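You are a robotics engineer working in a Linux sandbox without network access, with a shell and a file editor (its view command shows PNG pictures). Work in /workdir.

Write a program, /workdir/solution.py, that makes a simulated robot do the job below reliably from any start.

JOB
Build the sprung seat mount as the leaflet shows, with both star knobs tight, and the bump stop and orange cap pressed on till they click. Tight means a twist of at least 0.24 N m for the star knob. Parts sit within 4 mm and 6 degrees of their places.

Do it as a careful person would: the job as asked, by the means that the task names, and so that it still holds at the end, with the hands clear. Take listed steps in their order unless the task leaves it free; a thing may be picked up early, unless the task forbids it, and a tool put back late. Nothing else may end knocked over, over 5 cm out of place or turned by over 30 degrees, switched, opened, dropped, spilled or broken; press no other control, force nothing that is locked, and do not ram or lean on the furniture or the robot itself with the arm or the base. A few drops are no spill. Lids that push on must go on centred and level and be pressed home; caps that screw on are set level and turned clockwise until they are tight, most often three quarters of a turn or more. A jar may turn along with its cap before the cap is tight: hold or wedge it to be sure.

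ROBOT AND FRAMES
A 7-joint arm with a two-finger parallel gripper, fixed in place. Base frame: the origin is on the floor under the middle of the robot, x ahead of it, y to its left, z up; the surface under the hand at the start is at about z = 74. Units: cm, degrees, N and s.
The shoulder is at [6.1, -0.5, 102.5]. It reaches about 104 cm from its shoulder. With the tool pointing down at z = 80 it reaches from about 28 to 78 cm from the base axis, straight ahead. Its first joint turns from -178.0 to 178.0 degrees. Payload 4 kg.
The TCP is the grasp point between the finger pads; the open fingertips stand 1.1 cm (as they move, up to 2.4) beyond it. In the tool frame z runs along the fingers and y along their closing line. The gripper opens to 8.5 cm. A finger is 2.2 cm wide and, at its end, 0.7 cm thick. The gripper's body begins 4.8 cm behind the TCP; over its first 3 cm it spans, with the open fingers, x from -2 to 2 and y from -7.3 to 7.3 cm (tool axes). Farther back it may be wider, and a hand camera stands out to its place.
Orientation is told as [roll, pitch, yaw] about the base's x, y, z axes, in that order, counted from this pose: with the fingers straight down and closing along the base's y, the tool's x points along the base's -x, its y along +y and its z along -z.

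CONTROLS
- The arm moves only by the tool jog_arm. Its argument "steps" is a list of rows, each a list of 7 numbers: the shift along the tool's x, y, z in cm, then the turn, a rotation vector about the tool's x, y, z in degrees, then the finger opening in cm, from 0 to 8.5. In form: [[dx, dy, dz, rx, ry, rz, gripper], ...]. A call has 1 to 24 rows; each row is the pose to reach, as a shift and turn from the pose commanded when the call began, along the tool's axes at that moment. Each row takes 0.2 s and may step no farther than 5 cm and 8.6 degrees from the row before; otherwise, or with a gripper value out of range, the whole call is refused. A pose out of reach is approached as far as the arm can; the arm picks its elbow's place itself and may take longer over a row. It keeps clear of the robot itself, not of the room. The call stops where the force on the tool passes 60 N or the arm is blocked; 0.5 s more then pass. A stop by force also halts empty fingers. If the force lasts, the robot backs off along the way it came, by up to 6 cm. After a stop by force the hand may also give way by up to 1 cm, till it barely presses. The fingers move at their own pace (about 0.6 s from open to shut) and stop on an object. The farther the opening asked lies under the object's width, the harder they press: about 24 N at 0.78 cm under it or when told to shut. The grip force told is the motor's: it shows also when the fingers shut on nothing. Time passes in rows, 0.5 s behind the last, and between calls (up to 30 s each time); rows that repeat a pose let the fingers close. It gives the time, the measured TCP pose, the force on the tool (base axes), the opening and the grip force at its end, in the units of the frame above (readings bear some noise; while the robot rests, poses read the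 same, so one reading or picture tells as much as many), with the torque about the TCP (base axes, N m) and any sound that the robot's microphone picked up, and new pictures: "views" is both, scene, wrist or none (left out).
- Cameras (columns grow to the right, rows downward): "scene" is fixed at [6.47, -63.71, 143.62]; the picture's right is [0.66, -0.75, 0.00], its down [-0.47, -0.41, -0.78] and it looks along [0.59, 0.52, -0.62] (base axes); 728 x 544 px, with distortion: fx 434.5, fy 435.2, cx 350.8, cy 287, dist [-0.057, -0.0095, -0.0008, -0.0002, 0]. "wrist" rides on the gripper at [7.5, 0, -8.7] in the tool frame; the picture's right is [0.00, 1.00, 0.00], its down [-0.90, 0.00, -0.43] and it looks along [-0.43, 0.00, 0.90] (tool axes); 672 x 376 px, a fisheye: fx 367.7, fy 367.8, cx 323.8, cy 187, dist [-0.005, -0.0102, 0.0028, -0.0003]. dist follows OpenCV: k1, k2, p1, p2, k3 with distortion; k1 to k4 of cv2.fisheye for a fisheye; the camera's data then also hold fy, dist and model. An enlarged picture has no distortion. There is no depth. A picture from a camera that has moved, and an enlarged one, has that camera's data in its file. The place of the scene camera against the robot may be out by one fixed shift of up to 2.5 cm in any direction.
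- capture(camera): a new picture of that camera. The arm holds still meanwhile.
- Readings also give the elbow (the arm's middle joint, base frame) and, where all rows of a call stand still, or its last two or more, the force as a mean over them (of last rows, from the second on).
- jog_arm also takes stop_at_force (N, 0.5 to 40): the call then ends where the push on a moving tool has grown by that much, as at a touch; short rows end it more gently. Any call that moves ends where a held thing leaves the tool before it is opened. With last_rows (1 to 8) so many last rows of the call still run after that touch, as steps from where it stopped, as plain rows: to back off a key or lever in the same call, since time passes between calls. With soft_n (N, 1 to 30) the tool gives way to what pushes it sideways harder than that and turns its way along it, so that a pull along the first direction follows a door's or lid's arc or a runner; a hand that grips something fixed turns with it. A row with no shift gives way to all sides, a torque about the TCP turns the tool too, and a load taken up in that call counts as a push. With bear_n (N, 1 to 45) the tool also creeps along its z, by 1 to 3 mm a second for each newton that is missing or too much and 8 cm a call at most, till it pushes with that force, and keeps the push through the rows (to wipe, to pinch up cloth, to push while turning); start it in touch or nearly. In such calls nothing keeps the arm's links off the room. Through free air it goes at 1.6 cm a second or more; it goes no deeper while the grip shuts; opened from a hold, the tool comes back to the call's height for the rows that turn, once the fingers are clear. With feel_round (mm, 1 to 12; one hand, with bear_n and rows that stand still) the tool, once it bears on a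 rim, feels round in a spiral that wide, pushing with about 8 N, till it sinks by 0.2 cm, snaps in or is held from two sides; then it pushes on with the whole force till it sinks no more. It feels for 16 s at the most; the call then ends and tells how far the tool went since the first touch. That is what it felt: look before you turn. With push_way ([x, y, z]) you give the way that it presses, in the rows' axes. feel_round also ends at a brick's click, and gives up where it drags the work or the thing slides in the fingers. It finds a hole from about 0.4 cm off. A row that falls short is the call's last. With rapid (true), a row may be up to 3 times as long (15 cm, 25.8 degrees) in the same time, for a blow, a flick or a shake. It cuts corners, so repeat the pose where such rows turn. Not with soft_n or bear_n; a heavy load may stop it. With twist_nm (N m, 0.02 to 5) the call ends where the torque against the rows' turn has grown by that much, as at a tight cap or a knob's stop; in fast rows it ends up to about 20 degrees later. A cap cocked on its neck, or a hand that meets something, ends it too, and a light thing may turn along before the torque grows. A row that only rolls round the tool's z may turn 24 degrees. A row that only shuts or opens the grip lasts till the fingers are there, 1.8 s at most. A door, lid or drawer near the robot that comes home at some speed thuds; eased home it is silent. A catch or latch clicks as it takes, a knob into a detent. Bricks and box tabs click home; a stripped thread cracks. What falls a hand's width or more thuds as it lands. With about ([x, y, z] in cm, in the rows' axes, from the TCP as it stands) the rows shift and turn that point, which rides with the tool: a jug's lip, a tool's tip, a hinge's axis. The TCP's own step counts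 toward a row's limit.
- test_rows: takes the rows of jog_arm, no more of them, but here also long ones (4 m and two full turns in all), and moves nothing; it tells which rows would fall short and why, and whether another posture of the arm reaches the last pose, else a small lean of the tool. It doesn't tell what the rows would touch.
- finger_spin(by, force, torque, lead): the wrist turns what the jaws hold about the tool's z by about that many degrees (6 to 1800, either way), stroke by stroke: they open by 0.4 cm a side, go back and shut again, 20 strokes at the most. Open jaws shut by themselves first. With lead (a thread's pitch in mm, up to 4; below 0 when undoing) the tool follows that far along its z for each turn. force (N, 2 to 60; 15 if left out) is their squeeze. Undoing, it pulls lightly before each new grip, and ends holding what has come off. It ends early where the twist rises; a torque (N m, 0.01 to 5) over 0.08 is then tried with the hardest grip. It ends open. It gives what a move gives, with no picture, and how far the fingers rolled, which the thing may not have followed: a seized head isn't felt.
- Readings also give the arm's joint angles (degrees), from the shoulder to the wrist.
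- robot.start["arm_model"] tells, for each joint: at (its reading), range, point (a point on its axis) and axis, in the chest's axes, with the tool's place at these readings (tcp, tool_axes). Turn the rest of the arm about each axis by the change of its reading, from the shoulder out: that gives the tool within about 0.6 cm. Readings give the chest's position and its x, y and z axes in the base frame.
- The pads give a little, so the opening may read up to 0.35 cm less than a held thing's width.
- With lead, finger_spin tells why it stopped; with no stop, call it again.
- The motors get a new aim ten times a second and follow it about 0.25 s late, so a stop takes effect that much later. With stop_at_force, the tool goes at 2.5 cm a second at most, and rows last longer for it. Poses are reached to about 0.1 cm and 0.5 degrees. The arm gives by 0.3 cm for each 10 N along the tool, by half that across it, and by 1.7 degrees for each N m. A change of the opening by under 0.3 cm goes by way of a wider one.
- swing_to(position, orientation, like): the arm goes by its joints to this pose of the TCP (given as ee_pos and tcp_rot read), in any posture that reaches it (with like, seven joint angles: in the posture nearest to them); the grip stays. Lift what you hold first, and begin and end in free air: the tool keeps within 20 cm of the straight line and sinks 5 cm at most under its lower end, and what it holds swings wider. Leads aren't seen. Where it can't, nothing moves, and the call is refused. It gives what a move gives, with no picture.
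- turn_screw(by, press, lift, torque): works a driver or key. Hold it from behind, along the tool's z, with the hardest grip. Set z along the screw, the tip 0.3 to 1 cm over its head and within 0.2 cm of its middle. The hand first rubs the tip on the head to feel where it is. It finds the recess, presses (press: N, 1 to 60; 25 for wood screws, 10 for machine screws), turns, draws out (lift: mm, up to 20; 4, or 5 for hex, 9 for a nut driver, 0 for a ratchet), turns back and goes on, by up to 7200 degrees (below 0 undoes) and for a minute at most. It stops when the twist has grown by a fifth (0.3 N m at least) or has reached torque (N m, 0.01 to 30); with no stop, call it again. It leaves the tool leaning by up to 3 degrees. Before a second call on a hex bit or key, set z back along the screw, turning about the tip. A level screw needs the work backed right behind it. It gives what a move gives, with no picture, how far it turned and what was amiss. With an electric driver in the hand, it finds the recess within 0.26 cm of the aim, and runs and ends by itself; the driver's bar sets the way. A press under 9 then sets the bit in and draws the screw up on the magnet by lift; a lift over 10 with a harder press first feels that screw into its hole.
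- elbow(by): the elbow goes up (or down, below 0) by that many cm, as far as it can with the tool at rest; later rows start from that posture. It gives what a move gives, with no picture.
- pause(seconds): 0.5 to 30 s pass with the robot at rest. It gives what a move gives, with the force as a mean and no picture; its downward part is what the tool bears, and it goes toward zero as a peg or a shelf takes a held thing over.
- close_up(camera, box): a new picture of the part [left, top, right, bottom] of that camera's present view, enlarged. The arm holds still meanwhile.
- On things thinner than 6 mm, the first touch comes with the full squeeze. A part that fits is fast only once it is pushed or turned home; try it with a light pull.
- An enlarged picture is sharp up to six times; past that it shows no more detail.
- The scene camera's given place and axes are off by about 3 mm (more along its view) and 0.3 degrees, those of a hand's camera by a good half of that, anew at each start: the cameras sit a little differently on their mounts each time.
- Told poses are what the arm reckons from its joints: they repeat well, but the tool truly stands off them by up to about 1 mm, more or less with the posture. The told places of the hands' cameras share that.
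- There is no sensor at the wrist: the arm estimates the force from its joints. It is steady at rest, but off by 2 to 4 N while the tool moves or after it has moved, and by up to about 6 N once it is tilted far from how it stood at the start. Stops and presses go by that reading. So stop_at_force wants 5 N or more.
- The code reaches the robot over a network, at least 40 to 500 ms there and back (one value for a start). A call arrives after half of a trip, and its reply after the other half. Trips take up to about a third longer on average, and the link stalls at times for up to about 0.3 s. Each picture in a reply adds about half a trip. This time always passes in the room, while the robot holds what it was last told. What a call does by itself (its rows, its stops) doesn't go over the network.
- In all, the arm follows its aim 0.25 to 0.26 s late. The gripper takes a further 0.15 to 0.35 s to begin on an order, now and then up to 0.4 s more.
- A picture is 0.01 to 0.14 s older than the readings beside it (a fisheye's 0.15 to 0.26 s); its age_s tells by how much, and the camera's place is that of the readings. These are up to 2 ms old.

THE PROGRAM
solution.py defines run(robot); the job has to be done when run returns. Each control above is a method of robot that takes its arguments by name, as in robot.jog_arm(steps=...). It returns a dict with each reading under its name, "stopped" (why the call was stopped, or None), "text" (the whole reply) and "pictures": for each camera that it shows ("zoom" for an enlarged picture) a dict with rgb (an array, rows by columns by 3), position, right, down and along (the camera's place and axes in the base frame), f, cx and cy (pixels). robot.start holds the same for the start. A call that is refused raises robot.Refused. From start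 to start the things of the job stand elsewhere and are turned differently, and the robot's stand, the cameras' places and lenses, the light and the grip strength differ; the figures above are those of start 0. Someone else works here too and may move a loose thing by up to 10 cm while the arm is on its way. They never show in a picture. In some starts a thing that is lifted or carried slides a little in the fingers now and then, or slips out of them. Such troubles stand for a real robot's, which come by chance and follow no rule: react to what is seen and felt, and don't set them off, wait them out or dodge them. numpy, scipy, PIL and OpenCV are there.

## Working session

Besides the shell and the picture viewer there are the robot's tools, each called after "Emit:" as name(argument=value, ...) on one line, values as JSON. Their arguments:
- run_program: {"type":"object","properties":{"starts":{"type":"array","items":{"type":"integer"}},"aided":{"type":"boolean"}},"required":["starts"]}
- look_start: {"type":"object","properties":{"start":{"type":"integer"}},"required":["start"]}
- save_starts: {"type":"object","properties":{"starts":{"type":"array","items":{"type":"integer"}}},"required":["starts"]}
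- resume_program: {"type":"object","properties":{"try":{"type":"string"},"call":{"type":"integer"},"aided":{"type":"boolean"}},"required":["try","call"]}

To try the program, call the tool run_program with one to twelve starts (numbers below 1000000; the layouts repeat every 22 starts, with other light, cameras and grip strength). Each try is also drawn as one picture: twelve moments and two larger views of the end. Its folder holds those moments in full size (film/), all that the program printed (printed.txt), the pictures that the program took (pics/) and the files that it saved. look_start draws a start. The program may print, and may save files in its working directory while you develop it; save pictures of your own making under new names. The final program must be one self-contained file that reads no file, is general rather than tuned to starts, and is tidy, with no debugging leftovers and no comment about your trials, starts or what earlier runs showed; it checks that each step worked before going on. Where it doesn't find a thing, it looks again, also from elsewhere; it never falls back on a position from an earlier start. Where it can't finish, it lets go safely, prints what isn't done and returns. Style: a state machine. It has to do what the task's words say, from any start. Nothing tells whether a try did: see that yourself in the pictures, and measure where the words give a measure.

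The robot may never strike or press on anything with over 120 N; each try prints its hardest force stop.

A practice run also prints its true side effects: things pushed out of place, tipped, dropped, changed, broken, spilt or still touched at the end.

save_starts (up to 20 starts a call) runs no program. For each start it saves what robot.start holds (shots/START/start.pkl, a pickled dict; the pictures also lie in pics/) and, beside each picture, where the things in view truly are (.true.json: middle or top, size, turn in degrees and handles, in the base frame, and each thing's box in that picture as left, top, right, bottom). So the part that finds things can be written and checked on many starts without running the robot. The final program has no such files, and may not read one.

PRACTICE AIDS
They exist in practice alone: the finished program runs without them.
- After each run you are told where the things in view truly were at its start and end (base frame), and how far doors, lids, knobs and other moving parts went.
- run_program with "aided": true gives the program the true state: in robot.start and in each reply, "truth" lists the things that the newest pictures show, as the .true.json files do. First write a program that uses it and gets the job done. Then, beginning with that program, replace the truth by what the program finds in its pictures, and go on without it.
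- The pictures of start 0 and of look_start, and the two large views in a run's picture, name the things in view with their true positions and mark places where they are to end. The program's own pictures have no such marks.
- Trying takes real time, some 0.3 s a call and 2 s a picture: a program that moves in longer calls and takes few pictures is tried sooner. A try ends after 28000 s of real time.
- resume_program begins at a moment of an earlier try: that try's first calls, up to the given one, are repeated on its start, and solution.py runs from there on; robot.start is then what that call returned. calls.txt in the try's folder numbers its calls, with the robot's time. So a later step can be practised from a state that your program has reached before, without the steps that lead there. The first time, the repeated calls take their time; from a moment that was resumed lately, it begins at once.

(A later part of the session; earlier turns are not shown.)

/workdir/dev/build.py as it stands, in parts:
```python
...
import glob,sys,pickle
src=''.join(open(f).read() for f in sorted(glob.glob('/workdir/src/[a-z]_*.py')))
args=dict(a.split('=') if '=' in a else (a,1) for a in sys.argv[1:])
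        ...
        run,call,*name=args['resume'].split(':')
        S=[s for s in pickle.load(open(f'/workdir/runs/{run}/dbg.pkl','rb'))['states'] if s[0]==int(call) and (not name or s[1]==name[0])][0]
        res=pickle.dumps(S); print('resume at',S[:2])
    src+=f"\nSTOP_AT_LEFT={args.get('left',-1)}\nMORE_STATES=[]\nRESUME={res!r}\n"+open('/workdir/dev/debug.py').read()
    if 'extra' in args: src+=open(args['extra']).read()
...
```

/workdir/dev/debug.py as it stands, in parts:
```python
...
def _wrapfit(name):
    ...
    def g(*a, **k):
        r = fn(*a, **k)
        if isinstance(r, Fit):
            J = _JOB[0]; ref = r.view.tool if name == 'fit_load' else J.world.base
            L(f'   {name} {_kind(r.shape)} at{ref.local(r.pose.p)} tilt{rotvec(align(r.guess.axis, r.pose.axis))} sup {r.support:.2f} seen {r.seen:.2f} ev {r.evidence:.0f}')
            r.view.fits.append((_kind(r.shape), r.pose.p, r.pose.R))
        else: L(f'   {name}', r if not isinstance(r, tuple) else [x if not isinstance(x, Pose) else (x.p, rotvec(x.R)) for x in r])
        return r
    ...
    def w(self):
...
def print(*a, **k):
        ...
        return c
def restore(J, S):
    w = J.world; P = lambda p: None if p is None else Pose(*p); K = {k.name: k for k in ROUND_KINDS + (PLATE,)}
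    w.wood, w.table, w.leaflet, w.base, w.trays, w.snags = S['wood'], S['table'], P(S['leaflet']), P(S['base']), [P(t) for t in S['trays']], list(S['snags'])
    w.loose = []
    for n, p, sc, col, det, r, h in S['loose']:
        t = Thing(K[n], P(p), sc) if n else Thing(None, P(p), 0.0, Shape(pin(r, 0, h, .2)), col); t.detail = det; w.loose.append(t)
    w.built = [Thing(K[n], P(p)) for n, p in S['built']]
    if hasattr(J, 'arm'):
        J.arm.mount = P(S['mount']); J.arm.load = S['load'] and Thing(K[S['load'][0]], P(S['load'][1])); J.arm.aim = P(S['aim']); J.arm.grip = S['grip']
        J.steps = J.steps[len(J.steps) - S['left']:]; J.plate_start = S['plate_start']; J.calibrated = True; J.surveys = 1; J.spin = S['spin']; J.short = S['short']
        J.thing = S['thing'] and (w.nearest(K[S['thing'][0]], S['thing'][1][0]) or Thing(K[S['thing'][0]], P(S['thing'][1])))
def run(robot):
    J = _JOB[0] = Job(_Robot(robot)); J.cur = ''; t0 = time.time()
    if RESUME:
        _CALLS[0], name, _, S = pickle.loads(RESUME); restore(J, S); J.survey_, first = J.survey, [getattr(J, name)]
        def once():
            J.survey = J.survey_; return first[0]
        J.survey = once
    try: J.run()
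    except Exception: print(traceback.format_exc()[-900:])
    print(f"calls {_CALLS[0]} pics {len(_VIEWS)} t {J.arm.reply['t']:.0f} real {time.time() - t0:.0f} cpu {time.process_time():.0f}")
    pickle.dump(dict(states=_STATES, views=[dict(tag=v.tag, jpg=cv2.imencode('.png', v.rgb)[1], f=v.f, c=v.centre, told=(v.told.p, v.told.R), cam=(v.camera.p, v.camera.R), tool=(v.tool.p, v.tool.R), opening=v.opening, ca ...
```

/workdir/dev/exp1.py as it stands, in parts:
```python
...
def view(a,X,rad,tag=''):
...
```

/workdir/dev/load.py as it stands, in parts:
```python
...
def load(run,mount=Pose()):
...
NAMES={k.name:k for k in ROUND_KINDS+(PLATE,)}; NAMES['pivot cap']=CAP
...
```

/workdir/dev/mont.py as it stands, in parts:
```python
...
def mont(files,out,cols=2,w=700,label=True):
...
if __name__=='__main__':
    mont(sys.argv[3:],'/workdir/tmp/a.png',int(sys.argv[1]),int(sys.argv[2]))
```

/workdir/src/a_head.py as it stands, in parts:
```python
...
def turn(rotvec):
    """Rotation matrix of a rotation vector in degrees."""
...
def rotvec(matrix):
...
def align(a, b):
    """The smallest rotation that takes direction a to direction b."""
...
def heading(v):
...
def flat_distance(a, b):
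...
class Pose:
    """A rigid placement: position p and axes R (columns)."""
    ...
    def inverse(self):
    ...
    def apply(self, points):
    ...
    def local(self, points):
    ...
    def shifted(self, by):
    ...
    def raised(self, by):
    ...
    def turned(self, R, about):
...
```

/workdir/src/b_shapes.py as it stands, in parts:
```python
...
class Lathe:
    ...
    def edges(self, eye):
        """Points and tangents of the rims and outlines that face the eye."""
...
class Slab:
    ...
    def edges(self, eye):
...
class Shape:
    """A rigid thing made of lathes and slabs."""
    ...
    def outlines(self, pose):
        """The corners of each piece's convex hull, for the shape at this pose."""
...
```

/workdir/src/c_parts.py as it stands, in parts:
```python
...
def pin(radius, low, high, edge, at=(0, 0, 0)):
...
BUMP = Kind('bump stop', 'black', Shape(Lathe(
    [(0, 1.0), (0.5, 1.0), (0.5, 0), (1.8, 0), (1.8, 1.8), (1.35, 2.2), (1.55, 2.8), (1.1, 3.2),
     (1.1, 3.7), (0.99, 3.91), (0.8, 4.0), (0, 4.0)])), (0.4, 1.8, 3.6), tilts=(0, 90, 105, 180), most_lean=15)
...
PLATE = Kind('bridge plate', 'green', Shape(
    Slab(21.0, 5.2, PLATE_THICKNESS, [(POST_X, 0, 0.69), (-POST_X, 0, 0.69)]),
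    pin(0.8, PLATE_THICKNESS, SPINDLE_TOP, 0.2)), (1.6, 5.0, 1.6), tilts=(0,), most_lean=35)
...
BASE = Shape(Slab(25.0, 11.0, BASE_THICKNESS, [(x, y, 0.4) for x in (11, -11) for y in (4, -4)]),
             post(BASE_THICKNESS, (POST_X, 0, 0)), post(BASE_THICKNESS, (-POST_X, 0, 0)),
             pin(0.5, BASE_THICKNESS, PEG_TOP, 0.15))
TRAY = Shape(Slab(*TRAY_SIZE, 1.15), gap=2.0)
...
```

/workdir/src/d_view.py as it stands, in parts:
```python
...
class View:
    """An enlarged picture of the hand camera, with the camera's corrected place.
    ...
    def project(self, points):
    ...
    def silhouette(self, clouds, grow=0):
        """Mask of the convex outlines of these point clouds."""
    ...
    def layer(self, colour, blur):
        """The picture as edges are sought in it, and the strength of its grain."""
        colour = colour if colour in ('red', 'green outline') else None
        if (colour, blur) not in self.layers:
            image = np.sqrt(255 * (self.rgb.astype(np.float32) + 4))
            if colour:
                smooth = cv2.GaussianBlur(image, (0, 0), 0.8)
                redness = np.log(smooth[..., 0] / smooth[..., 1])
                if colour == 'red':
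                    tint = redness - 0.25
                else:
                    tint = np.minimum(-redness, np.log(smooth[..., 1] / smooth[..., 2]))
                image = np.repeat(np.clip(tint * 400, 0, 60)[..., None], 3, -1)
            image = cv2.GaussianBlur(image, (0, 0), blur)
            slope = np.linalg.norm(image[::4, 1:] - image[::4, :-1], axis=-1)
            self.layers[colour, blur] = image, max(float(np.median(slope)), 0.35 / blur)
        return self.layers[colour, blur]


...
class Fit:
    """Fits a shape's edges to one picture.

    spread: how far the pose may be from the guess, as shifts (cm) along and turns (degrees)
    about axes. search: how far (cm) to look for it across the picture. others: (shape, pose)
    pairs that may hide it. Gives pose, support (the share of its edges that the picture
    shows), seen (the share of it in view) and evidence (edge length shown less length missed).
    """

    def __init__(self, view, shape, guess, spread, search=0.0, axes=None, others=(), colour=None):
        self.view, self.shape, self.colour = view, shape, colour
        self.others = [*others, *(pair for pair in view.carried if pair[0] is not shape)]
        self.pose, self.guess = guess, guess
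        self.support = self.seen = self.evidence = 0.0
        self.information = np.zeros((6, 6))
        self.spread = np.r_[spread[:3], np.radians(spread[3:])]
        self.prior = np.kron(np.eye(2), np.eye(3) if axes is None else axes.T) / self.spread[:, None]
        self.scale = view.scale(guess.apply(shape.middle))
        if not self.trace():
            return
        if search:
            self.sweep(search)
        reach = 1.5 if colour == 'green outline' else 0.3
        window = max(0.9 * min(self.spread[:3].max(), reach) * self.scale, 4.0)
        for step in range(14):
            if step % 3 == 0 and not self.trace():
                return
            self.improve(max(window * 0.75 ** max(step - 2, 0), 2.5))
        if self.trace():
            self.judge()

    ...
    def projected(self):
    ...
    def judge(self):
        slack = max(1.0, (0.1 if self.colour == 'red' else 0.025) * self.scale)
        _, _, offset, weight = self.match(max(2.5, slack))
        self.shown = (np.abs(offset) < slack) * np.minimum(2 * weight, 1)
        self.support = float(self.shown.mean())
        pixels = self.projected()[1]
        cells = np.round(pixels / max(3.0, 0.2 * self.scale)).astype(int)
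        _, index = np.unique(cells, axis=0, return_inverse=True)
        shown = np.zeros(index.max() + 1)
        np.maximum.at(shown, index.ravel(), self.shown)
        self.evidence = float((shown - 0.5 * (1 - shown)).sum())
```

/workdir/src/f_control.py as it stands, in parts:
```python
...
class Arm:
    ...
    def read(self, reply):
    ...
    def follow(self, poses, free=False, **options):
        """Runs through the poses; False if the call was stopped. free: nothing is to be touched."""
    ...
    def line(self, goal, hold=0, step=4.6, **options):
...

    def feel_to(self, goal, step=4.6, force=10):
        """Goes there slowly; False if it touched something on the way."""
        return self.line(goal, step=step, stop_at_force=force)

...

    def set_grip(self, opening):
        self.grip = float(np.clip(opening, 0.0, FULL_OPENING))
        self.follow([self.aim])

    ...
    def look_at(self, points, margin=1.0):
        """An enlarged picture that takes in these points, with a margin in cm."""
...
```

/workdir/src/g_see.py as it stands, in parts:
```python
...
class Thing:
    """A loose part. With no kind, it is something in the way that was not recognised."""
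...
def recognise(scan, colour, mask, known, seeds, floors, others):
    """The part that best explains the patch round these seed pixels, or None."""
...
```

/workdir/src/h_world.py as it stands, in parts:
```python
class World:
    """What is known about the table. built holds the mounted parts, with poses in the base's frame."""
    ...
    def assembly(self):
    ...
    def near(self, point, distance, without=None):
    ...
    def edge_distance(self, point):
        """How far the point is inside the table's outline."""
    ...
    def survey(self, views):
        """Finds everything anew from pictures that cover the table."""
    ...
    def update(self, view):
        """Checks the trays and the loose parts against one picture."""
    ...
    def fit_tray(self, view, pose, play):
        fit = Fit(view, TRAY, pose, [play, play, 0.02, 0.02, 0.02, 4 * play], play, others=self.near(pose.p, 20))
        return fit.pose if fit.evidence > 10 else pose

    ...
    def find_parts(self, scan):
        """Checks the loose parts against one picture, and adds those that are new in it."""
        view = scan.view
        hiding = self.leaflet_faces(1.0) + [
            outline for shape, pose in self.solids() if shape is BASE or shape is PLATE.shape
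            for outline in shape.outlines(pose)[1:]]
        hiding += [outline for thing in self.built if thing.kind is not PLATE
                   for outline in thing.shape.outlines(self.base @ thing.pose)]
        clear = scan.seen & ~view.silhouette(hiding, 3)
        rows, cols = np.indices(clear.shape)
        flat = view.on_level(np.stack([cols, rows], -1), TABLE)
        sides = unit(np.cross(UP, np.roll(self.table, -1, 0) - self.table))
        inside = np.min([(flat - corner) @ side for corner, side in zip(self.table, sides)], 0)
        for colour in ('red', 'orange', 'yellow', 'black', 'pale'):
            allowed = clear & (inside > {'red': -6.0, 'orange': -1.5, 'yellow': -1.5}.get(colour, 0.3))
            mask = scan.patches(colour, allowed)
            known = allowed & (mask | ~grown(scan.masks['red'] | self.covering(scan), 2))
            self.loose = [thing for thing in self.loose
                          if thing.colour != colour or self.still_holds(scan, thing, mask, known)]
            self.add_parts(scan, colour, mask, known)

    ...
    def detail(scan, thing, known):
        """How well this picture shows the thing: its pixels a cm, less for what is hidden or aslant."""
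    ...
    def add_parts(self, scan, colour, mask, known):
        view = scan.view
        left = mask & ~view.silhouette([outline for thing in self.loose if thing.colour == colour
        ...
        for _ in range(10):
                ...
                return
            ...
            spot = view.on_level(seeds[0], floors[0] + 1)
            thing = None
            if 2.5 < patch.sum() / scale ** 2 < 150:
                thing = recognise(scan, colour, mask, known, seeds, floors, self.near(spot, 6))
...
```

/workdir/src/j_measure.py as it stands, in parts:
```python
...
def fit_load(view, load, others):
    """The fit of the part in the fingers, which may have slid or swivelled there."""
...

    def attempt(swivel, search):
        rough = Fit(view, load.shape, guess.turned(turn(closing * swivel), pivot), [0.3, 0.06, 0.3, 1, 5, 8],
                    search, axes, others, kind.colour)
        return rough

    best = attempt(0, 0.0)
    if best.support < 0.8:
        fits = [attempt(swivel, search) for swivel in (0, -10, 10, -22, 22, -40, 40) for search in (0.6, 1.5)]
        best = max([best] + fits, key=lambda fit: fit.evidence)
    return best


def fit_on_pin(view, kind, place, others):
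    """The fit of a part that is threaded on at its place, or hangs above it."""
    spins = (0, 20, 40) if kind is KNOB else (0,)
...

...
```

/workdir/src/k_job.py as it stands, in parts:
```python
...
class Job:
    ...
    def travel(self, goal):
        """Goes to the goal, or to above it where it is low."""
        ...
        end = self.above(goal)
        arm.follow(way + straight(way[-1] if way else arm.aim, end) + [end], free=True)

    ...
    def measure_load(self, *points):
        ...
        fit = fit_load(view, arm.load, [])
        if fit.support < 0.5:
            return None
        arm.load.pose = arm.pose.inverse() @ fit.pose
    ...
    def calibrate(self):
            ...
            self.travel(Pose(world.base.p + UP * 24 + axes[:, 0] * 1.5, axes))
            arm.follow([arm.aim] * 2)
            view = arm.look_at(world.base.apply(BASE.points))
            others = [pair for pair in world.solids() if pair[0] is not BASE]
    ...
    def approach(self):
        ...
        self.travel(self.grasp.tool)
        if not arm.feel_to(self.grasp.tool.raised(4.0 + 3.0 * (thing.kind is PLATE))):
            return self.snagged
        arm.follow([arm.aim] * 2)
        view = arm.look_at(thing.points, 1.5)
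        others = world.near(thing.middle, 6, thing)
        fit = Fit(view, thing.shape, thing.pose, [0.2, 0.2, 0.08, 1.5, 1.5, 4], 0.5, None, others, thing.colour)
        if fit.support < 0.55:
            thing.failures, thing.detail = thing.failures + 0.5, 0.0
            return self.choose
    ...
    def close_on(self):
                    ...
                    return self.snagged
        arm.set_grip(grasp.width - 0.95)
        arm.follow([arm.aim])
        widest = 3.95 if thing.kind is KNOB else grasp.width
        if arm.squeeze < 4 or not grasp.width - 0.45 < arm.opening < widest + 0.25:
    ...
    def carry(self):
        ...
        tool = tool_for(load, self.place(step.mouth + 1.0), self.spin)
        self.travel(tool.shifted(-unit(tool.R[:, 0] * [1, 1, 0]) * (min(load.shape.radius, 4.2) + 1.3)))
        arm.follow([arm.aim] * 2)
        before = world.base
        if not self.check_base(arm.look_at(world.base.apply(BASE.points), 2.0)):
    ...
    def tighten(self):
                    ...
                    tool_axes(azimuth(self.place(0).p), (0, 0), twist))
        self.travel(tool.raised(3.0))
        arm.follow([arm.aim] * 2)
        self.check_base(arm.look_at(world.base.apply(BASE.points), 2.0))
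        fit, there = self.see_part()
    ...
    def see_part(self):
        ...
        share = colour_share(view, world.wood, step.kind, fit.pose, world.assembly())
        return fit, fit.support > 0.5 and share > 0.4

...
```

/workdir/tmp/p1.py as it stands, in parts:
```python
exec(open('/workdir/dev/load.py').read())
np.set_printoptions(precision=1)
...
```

```bash
cd /workdir; cut -c1-190 runs/020_start0/log.txt | tail -n +231; cat >> dev/load.py <<'E'
KN=dict(NAMES); 
def shape_of(n): return BASE if n=='base' else KN[n].shape if n in KN else None
def dbg(run):
    D=pickle.load(open(f'/workdir/runs/{run}/dbg.pkl','rb')); V=[]
    for d in D['views']:
        R=d['told'][1]; v=View(dict(rgb=cv2.imdecode(d['jpg'],1),f=d['f'],cx=d['c'][0],cy=d['c'][1],position=d['told'][0],right=R[:,0],down=R[:,1],along=R[:,2]),Pose(*d['tool']),d['opening'],Pose(),[(shape_of(n),Pose(p,R)) for n,p,R in d['carried']])
        v.camera=Pose(*d['cam']); v.tag=d['tag']; v.fits=d['fits']; V.append(v)
    return D['states'],V
_src=open('/workdir/dev/debug.py').read(); exec(_src[_src.index('def restore'):_src.index('def run(robot)')])
class _J: pass
def world_at(S,view_no=None,call=None):
    s=[s for s in S if (s[2]<=view_no if call is None else s[0]<=call)][-1]
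    J=_J(); J.world=World(); restore(J,s[3]); return J.world,s[3]
def draw(v,items,im=None,col=(0,255,0)):
    if im is None: im=v.rgb[:,:,::-1].copy()
    for shape,pose in items:
        if shape is None: continue
        X,_=shape.edges(pose.local(v.camera.p))
        for u in v.project(pose.apply(X)):
            if (np.abs(u)<5000).all(): cv2.circle(im,(int(u[0]*16),int(u[1]*16)),14,col,-1,cv2.LINE_AA,4)
    return im
E
cat > dev/show.py <<'E'
"""show.py RUN cols width n n n ... (n or n- for no overlay; nw = world after)"""
exec(open('/workdir/dev/load.py').read())
S,V=dbg(sys.argv[1]); ims=[]
for a in sys.argv[4:]:
    n=int(a.rstrip('-w')); v=V[n]
    im=(255*(v.rgb[:,:,::-1]/255.)**.75).astype(np.uint8).copy()
    if a[-1]=='w':
        s=[s for s in S if s[2]>n][0]; J=_J(); J.world=w=World(); restore(J,s[3])
        draw(v,w.assembly()+[(t.shape,t.pose) for t in w.loose if t.kind]+[(TRAY,t) for t in w.trays],im); draw(v,[(t.shape,t.pose) for t in w.loose if not t.kind],im,(255,0,255))
    elif a[-1]!='-': draw(v,[(shape_of(k),Pose(p,R)) for k,p,R in v.fits],im)
    cv2.putText(im,f'{n} {v.tag}',(5,25),0,0.8,(0,0,0),4); cv2.putText(im,f'{n} {v.tag}',(5,25),0,0.8,(255,255,255),2); ims.append(im)
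mont(ims,'/workdir/tmp/a.png',int(sys.argv[2]),int(sys.argv[3]))
E
python dev/show.py 020_start0 3 500 9w 10w 25- 26 28 29
```

```text
== insert #109 bump stop try 1
   #110 t195 insert<<module> p[49.12 -4.37 90.66] F[-1.1 -2.1  0.9] op3.55 g20 q3 -33 q7 49
   #111 t200 feel_to<insert p[49.2  -4.36 79.03] F[0.  0.1 1.6] op3.55 g20 q3 -26 q7 42
   #112 t201 settle<insert p[49.21 -4.36 78.72] F[-0.9 -0.2  2.1] op3.55 g20 q3 -25 q7 42
   #113 t204 feel_to<lower_to p[49.16 -4.41 77.22] F[-0.2  0.9 -0.5] op3.55 g20 q3 -24 q7 41 heard: snap
   cpu 0.0
== press_on #113 bump stop try 1
   #114 t205 ease_off<press_on p[49.16 -4.41 77.22] F[-1.5  0.2 -0.1] op3.55 g21 q3 -24 q7 41
   cpu 0.0
== release #114 bump stop try 1
   #115 t207 set_grip<let_go p[49.24 -4.35 77.22] F[-0.8 -0.  -0.7] op4.76 g0 q3 -24 q7 41
   #116 t208 rise<release p[49.18 -4.41 90.33] F[-1.  -0.9  1.2] op4.76 g0 q3 -32 q7 49
   cpu 0.0
== verify #116 bump stop try 1
   #117 t210 verify<<module> p[49.25 -4.37 90.4 ] F[-0.5 -0.5  0.9] op8.5 g0 q3 -32 q7 49
   picture 29 #118 verify f2130
   fit_on_pin bump stop at[-0.03 -0.02  0.8 ] tilt[ 0.12 -0.01  0.  ] sup 0.62 seen 1.00 ev 139
   colour_share 1.0
The bump stop is on.
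   cpu 0.2
== choose #118 coil spring try 0
calls 118 pics 30 t 210 real 412 cpu 24
```

View /workdir/tmp/a.png

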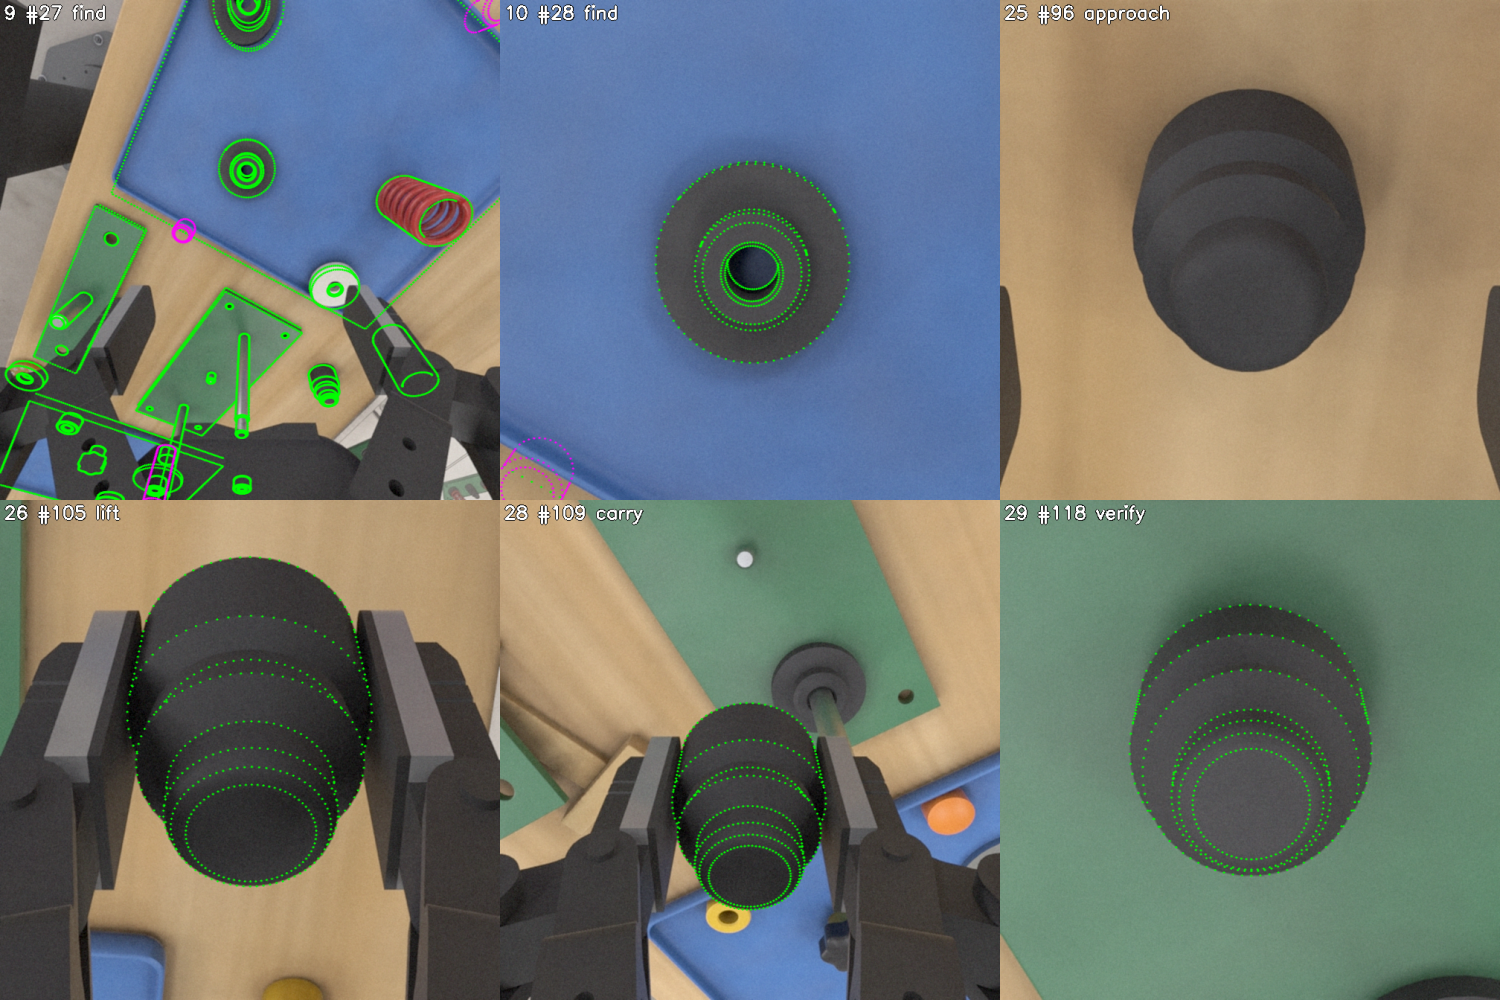

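```bash
cd /workdir; python dev/show.py 020_start0 2 750 0w 3w 9w 16w
```

```text
(no output)
```

View /workdir/tmp/a.png

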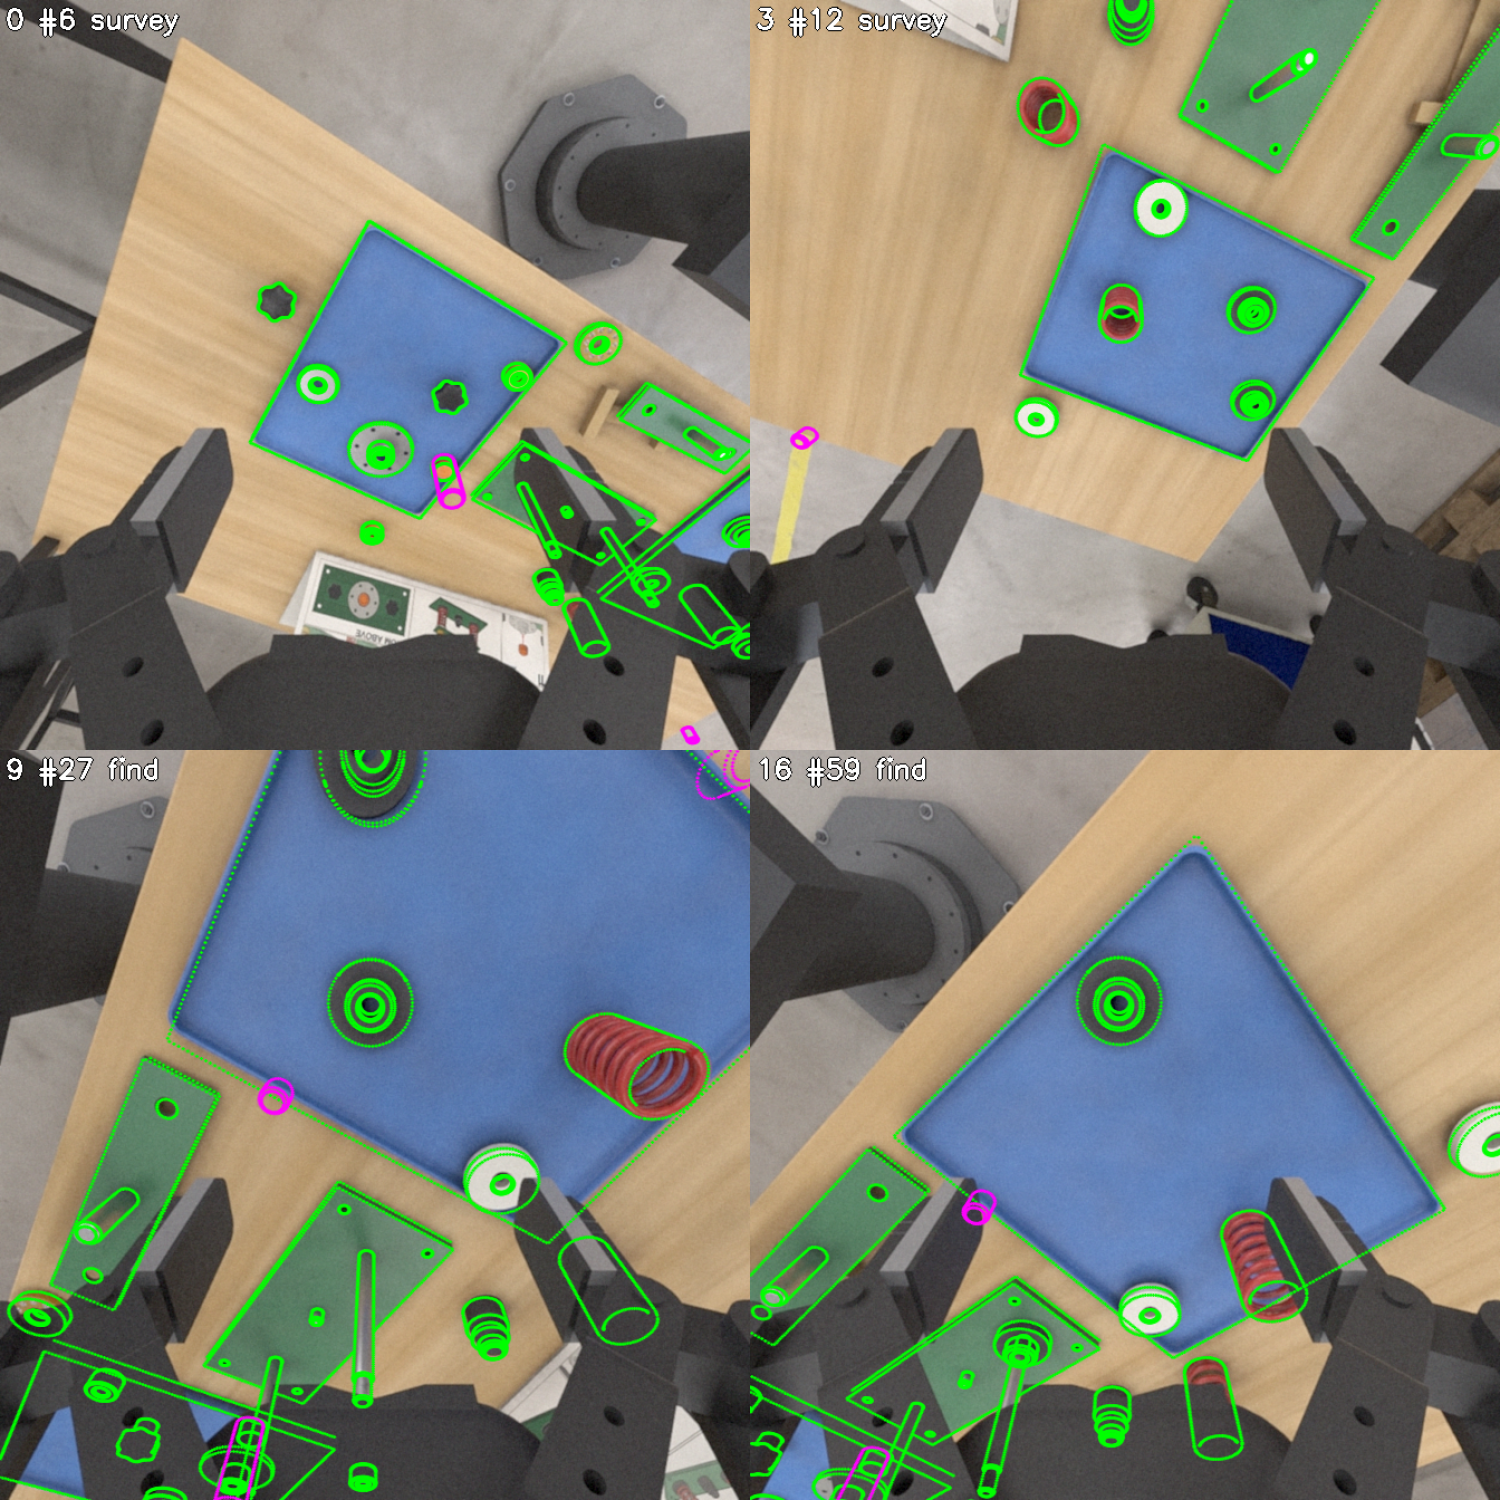

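```bash
cd /workdir; cat > dev/ed.py <<'E'
def rep(f,a,b,n=1):
    p='/workdir/src/'+f+'.py' if '/' not in f else '/workdir/'+f
    s=open(p).read()
    assert s.count(a)>=1, (f,a)
    assert n==0 or s.count(a)==n, (f,a,s.count(a))
    open(p,'w').write(s.replace(a,b))
def between(f,a,b,new):
    p='/workdir/src/'+f+'.py'; s=open(p).read(); i=s.index(a); j=s.index(b,i+1) if b else len(s)
    open(p,'w').write(s[:i]+new+s[j:])
E
python - <<'E'
exec(open('/workdir/dev/ed.py').read())
between('d_view',"        colour = colour if colour in ('red'","            image = cv2.GaussianBlur(image, (0, 0), blur)",'''        colour = colour if colour in ('red', 'green outline', 'blue outline') else None
        if (colour, blur) not in self.layers:
            image = np.sqrt(255 * (self.rgb.astype(np.float32) + 4))
            if colour:
                red, green, blue = np.moveaxis(np.log(cv2.GaussianBlur(image, (0, 0), 0.8)), -1, 0)
                tint = {'red': red - green - 0.25, 'green outline': green - np.maximum(red, blue),
                        'blue outline': blue - red}[colour]
                image = np.repeat(np.clip(tint * 400, 0, 60)[..., None], 3, -1)
''')
rep('d_view',"reach = 1.5 if colour == 'green outline' else 0.3","reach = 1.5 if colour in ('green outline', 'blue outline') else 0.3")
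rep('d_view',"""        self.support = float(self.shown.mean())
        pixels = self.projected()[1]
""","""        pixels = self.projected()[1]
        hull = cv2.convexHull(self.view.project(np.vstack(self.shape.outlines(self.pose))).astype(np.float32))
        outline = np.array([cv2.pointPolygonTest(hull, (x, y), True) < 1.5 for x, y in pixels.tolist()])
        self.support = float(self.shown.mean())
        self.agreement = max(self.support, 0.9 * self.shown[outline].sum() / max(outline.sum(), 30))
""")
rep('d_view',"self.support = self.seen = self.evidence = 0.0","self.support = self.agreement = self.seen = self.evidence = 0.0")
rep('d_view',"""shows), seen (the share of it in view) and evidence (edge length shown less length missed).""","""shows), agreement (the same, or for its outline alone if that is more), seen (the share of
    it in view) and evidence (edge length shown less length missed).""")
rep('h_world',"play, others=self.near(pose.p, 20))","play, None,\n                  self.near(pose.p, 20), 'blue outline')")
rep('h_world',"for colour in ('red', 'orange', 'yellow', 'black', 'pale'):","for colour in ('orange', 'yellow', 'red', 'black', 'pale'):")
between('h_world',"            thing = None\n            if 2.5",None,'''            area, thing = patch.sum() / scale ** 2, None
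            if 2.5 < area < 150:
                thing = recognise(scan, colour, mask, known, seeds, floors, self.near(spot, 6))
            if thing is not None and thing.score > self.RECOGNISED:
                left &= ~view.silhouette(thing.shape.outlines(thing.pose), 4)
                real = self.edge_distance(thing.middle) > 0.5
            else:
                radius = min(np.sqrt(area / np.pi), 4.0)
                lump = Shape(pin(radius, 0, 7 if colour == 'red' else min(2 * radius, 3.0), 0.2))
                thing = Thing(None, Pose([*spot[:2], floors[0]]), 0.0, lump, colour)
                left &= ~patch
                real = (3 < area < 150 and depth.max() > 0.7 * scale and self.edge_distance(spot) > 1.5
                        and all(flat_distance(spot, other.middle) > 2 for other in self.loose))
            thing.detail = self.detail(scan, thing, known)
            if real:
                self.loose.append(thing)
''')
between('f_control',"    def feel_to(","    def set_grip",'''    def feel_to(self, goal, step=4.6, force=10, hold=0):
        """Goes there slowly; False if it touched something on the way."""
        return self.line(goal, hold, step, stop_at_force=force)

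    def settle(self, goal):
        """Goes there, and makes up for it if the arm falls short."""
        self.line(goal, hold=1, free=True)
        error = goal.p - self.pose.p
        if 0.11 < np.linalg.norm(error[:2]) < 0.6:
            self.follow([self.aim.shifted(0.8 * error)] * 2)

''')
between('j_measure',"    def attempt(","def fit_on_pin",'''    def attempt(swivel, search):
        return Fit(view, load.shape, guess.turned(turn(closing * swivel), pivot), [0.3, 0.06, 0.3, 1, 5, 8],
                   search, axes, others, kind.colour)

    best = attempt(0, 0.0)
    if best.agreement < 0.75:
        fits = [attempt(swivel, search) for swivel in (0, -10, 10, -22, 22, -40, 40) for search in (0.6, 1.5)]
        other = max(fits, key=lambda fit: fit.evidence)
        if other.evidence > best.evidence + 0.1 * abs(best.evidence):
            best = other
    return best


''')
rep('k_job',"        if fit.support < 0.5:\n            return None","        if fit.agreement < 0.5:\n            return None")
rep('k_job',"        if fit.support < 0.55:\n            thing.failures","        if fit.agreement < 0.55:\n            thing.failures")
rep('k_job',"return fit, fit.support > 0.5 and share > 0.4","return fit, fit.agreement > 0.5 and share > 0.4")
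rep('k_job',"            arm.follow([arm.aim] * 2)\n            view = arm.look_at(world.base","            view = arm.look_at(world.base")
rep('k_job',"""(thing.kind is PLATE))):
            return self.snagged
        arm.follow([arm.aim] * 2)
""","""(thing.kind is PLATE)), hold=2):
            return self.snagged
""")
rep('k_job',"+ 1.3)))\n        arm.follow([arm.aim] * 2)\n","+ 1.3)))\n")
rep('k_job',"        self.travel(tool.raised(3.0))\n        arm.follow([arm.aim] * 2)\n","        self.travel(tool.raised(3.0))\n")
rep('k_job',"end) + [end], free=True)","end) + [end] * 2, free=True)")
rep('k_job',"        arm.set_grip(grasp.width - 0.95)\n        arm.follow([arm.aim])\n","        arm.set_grip(grasp.width - 1.05)\n")
rep('dev/debug.py',"tilt{rotvec(align(r.guess.axis, r.pose.axis))} sup {r.support:.2f}","axis{r.pose.axis @ ref.R} sup {r.support:.2f} agr {r.agreement:.2f}")
E
cat > tmp/t3.py <<'E'
exec(open('/workdir/dev/load.py').read())
S,V=dbg('020_start0')
w=World(); w.survey(V[:6]); print([(t.p,heading(t.R[:,0])) for t in w.trays]); print([(t.kind and t.kind.name,t.colour) for t in w.loose if not t.kind],len(w.loose))
ims=[]
for n in (9,10,16,17,23):
    w.update(V[n]); print([(t.p,round(heading(t.R[:,0]),2)) for t in w.trays],len(w.loose))
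    if n in (9,16): ims.append(draw(V[n],[(TRAY,t) for t in w.trays]))
mont(ims,'tmp/a.png',2,672)
for n in (26,28):
    k,p,R=V[n].fits[0]; f=fit_load(V[n],Thing(BUMP,V[n].tool.inverse()@Pose(p,R)),[]); print(f.support,f.agreement)
E
python tmp/t3.py; python dev/build.py
```

```text
[(array([ 45.217, -35.284,  73.98 ]), -0.13110273256261679), (array([44.89 , 25.785, 73.976]), -0.7995346409069252)]
[] 16
[(array([ 45.217, -35.284,  73.98 ]), -0.13), (array([44.724, 25.991, 73.971]), -0.81)] 17
[(array([ 45.217, -35.284,  73.98 ]), -0.13), (array([44.724, 25.991, 73.971]), -0.81)] 17
[(array([ 45.217, -35.284,  73.98 ]), -0.13), (array([44.763, 25.908, 73.957]), -0.83)] 15
[(array([ 45.217, -35.284,  73.98 ]), -0.13), (array([44.793, 25.908, 73.957]), -0.81)] 15
[(array([ 45.309, -35.534,  73.982]), -0.2), (array([44.61 , 25.971, 73.957]), -0.82)] 16
0.5630251169204712 0.852459743105132
0.5063833594322205 0.8032631992308561
2330 lines
```

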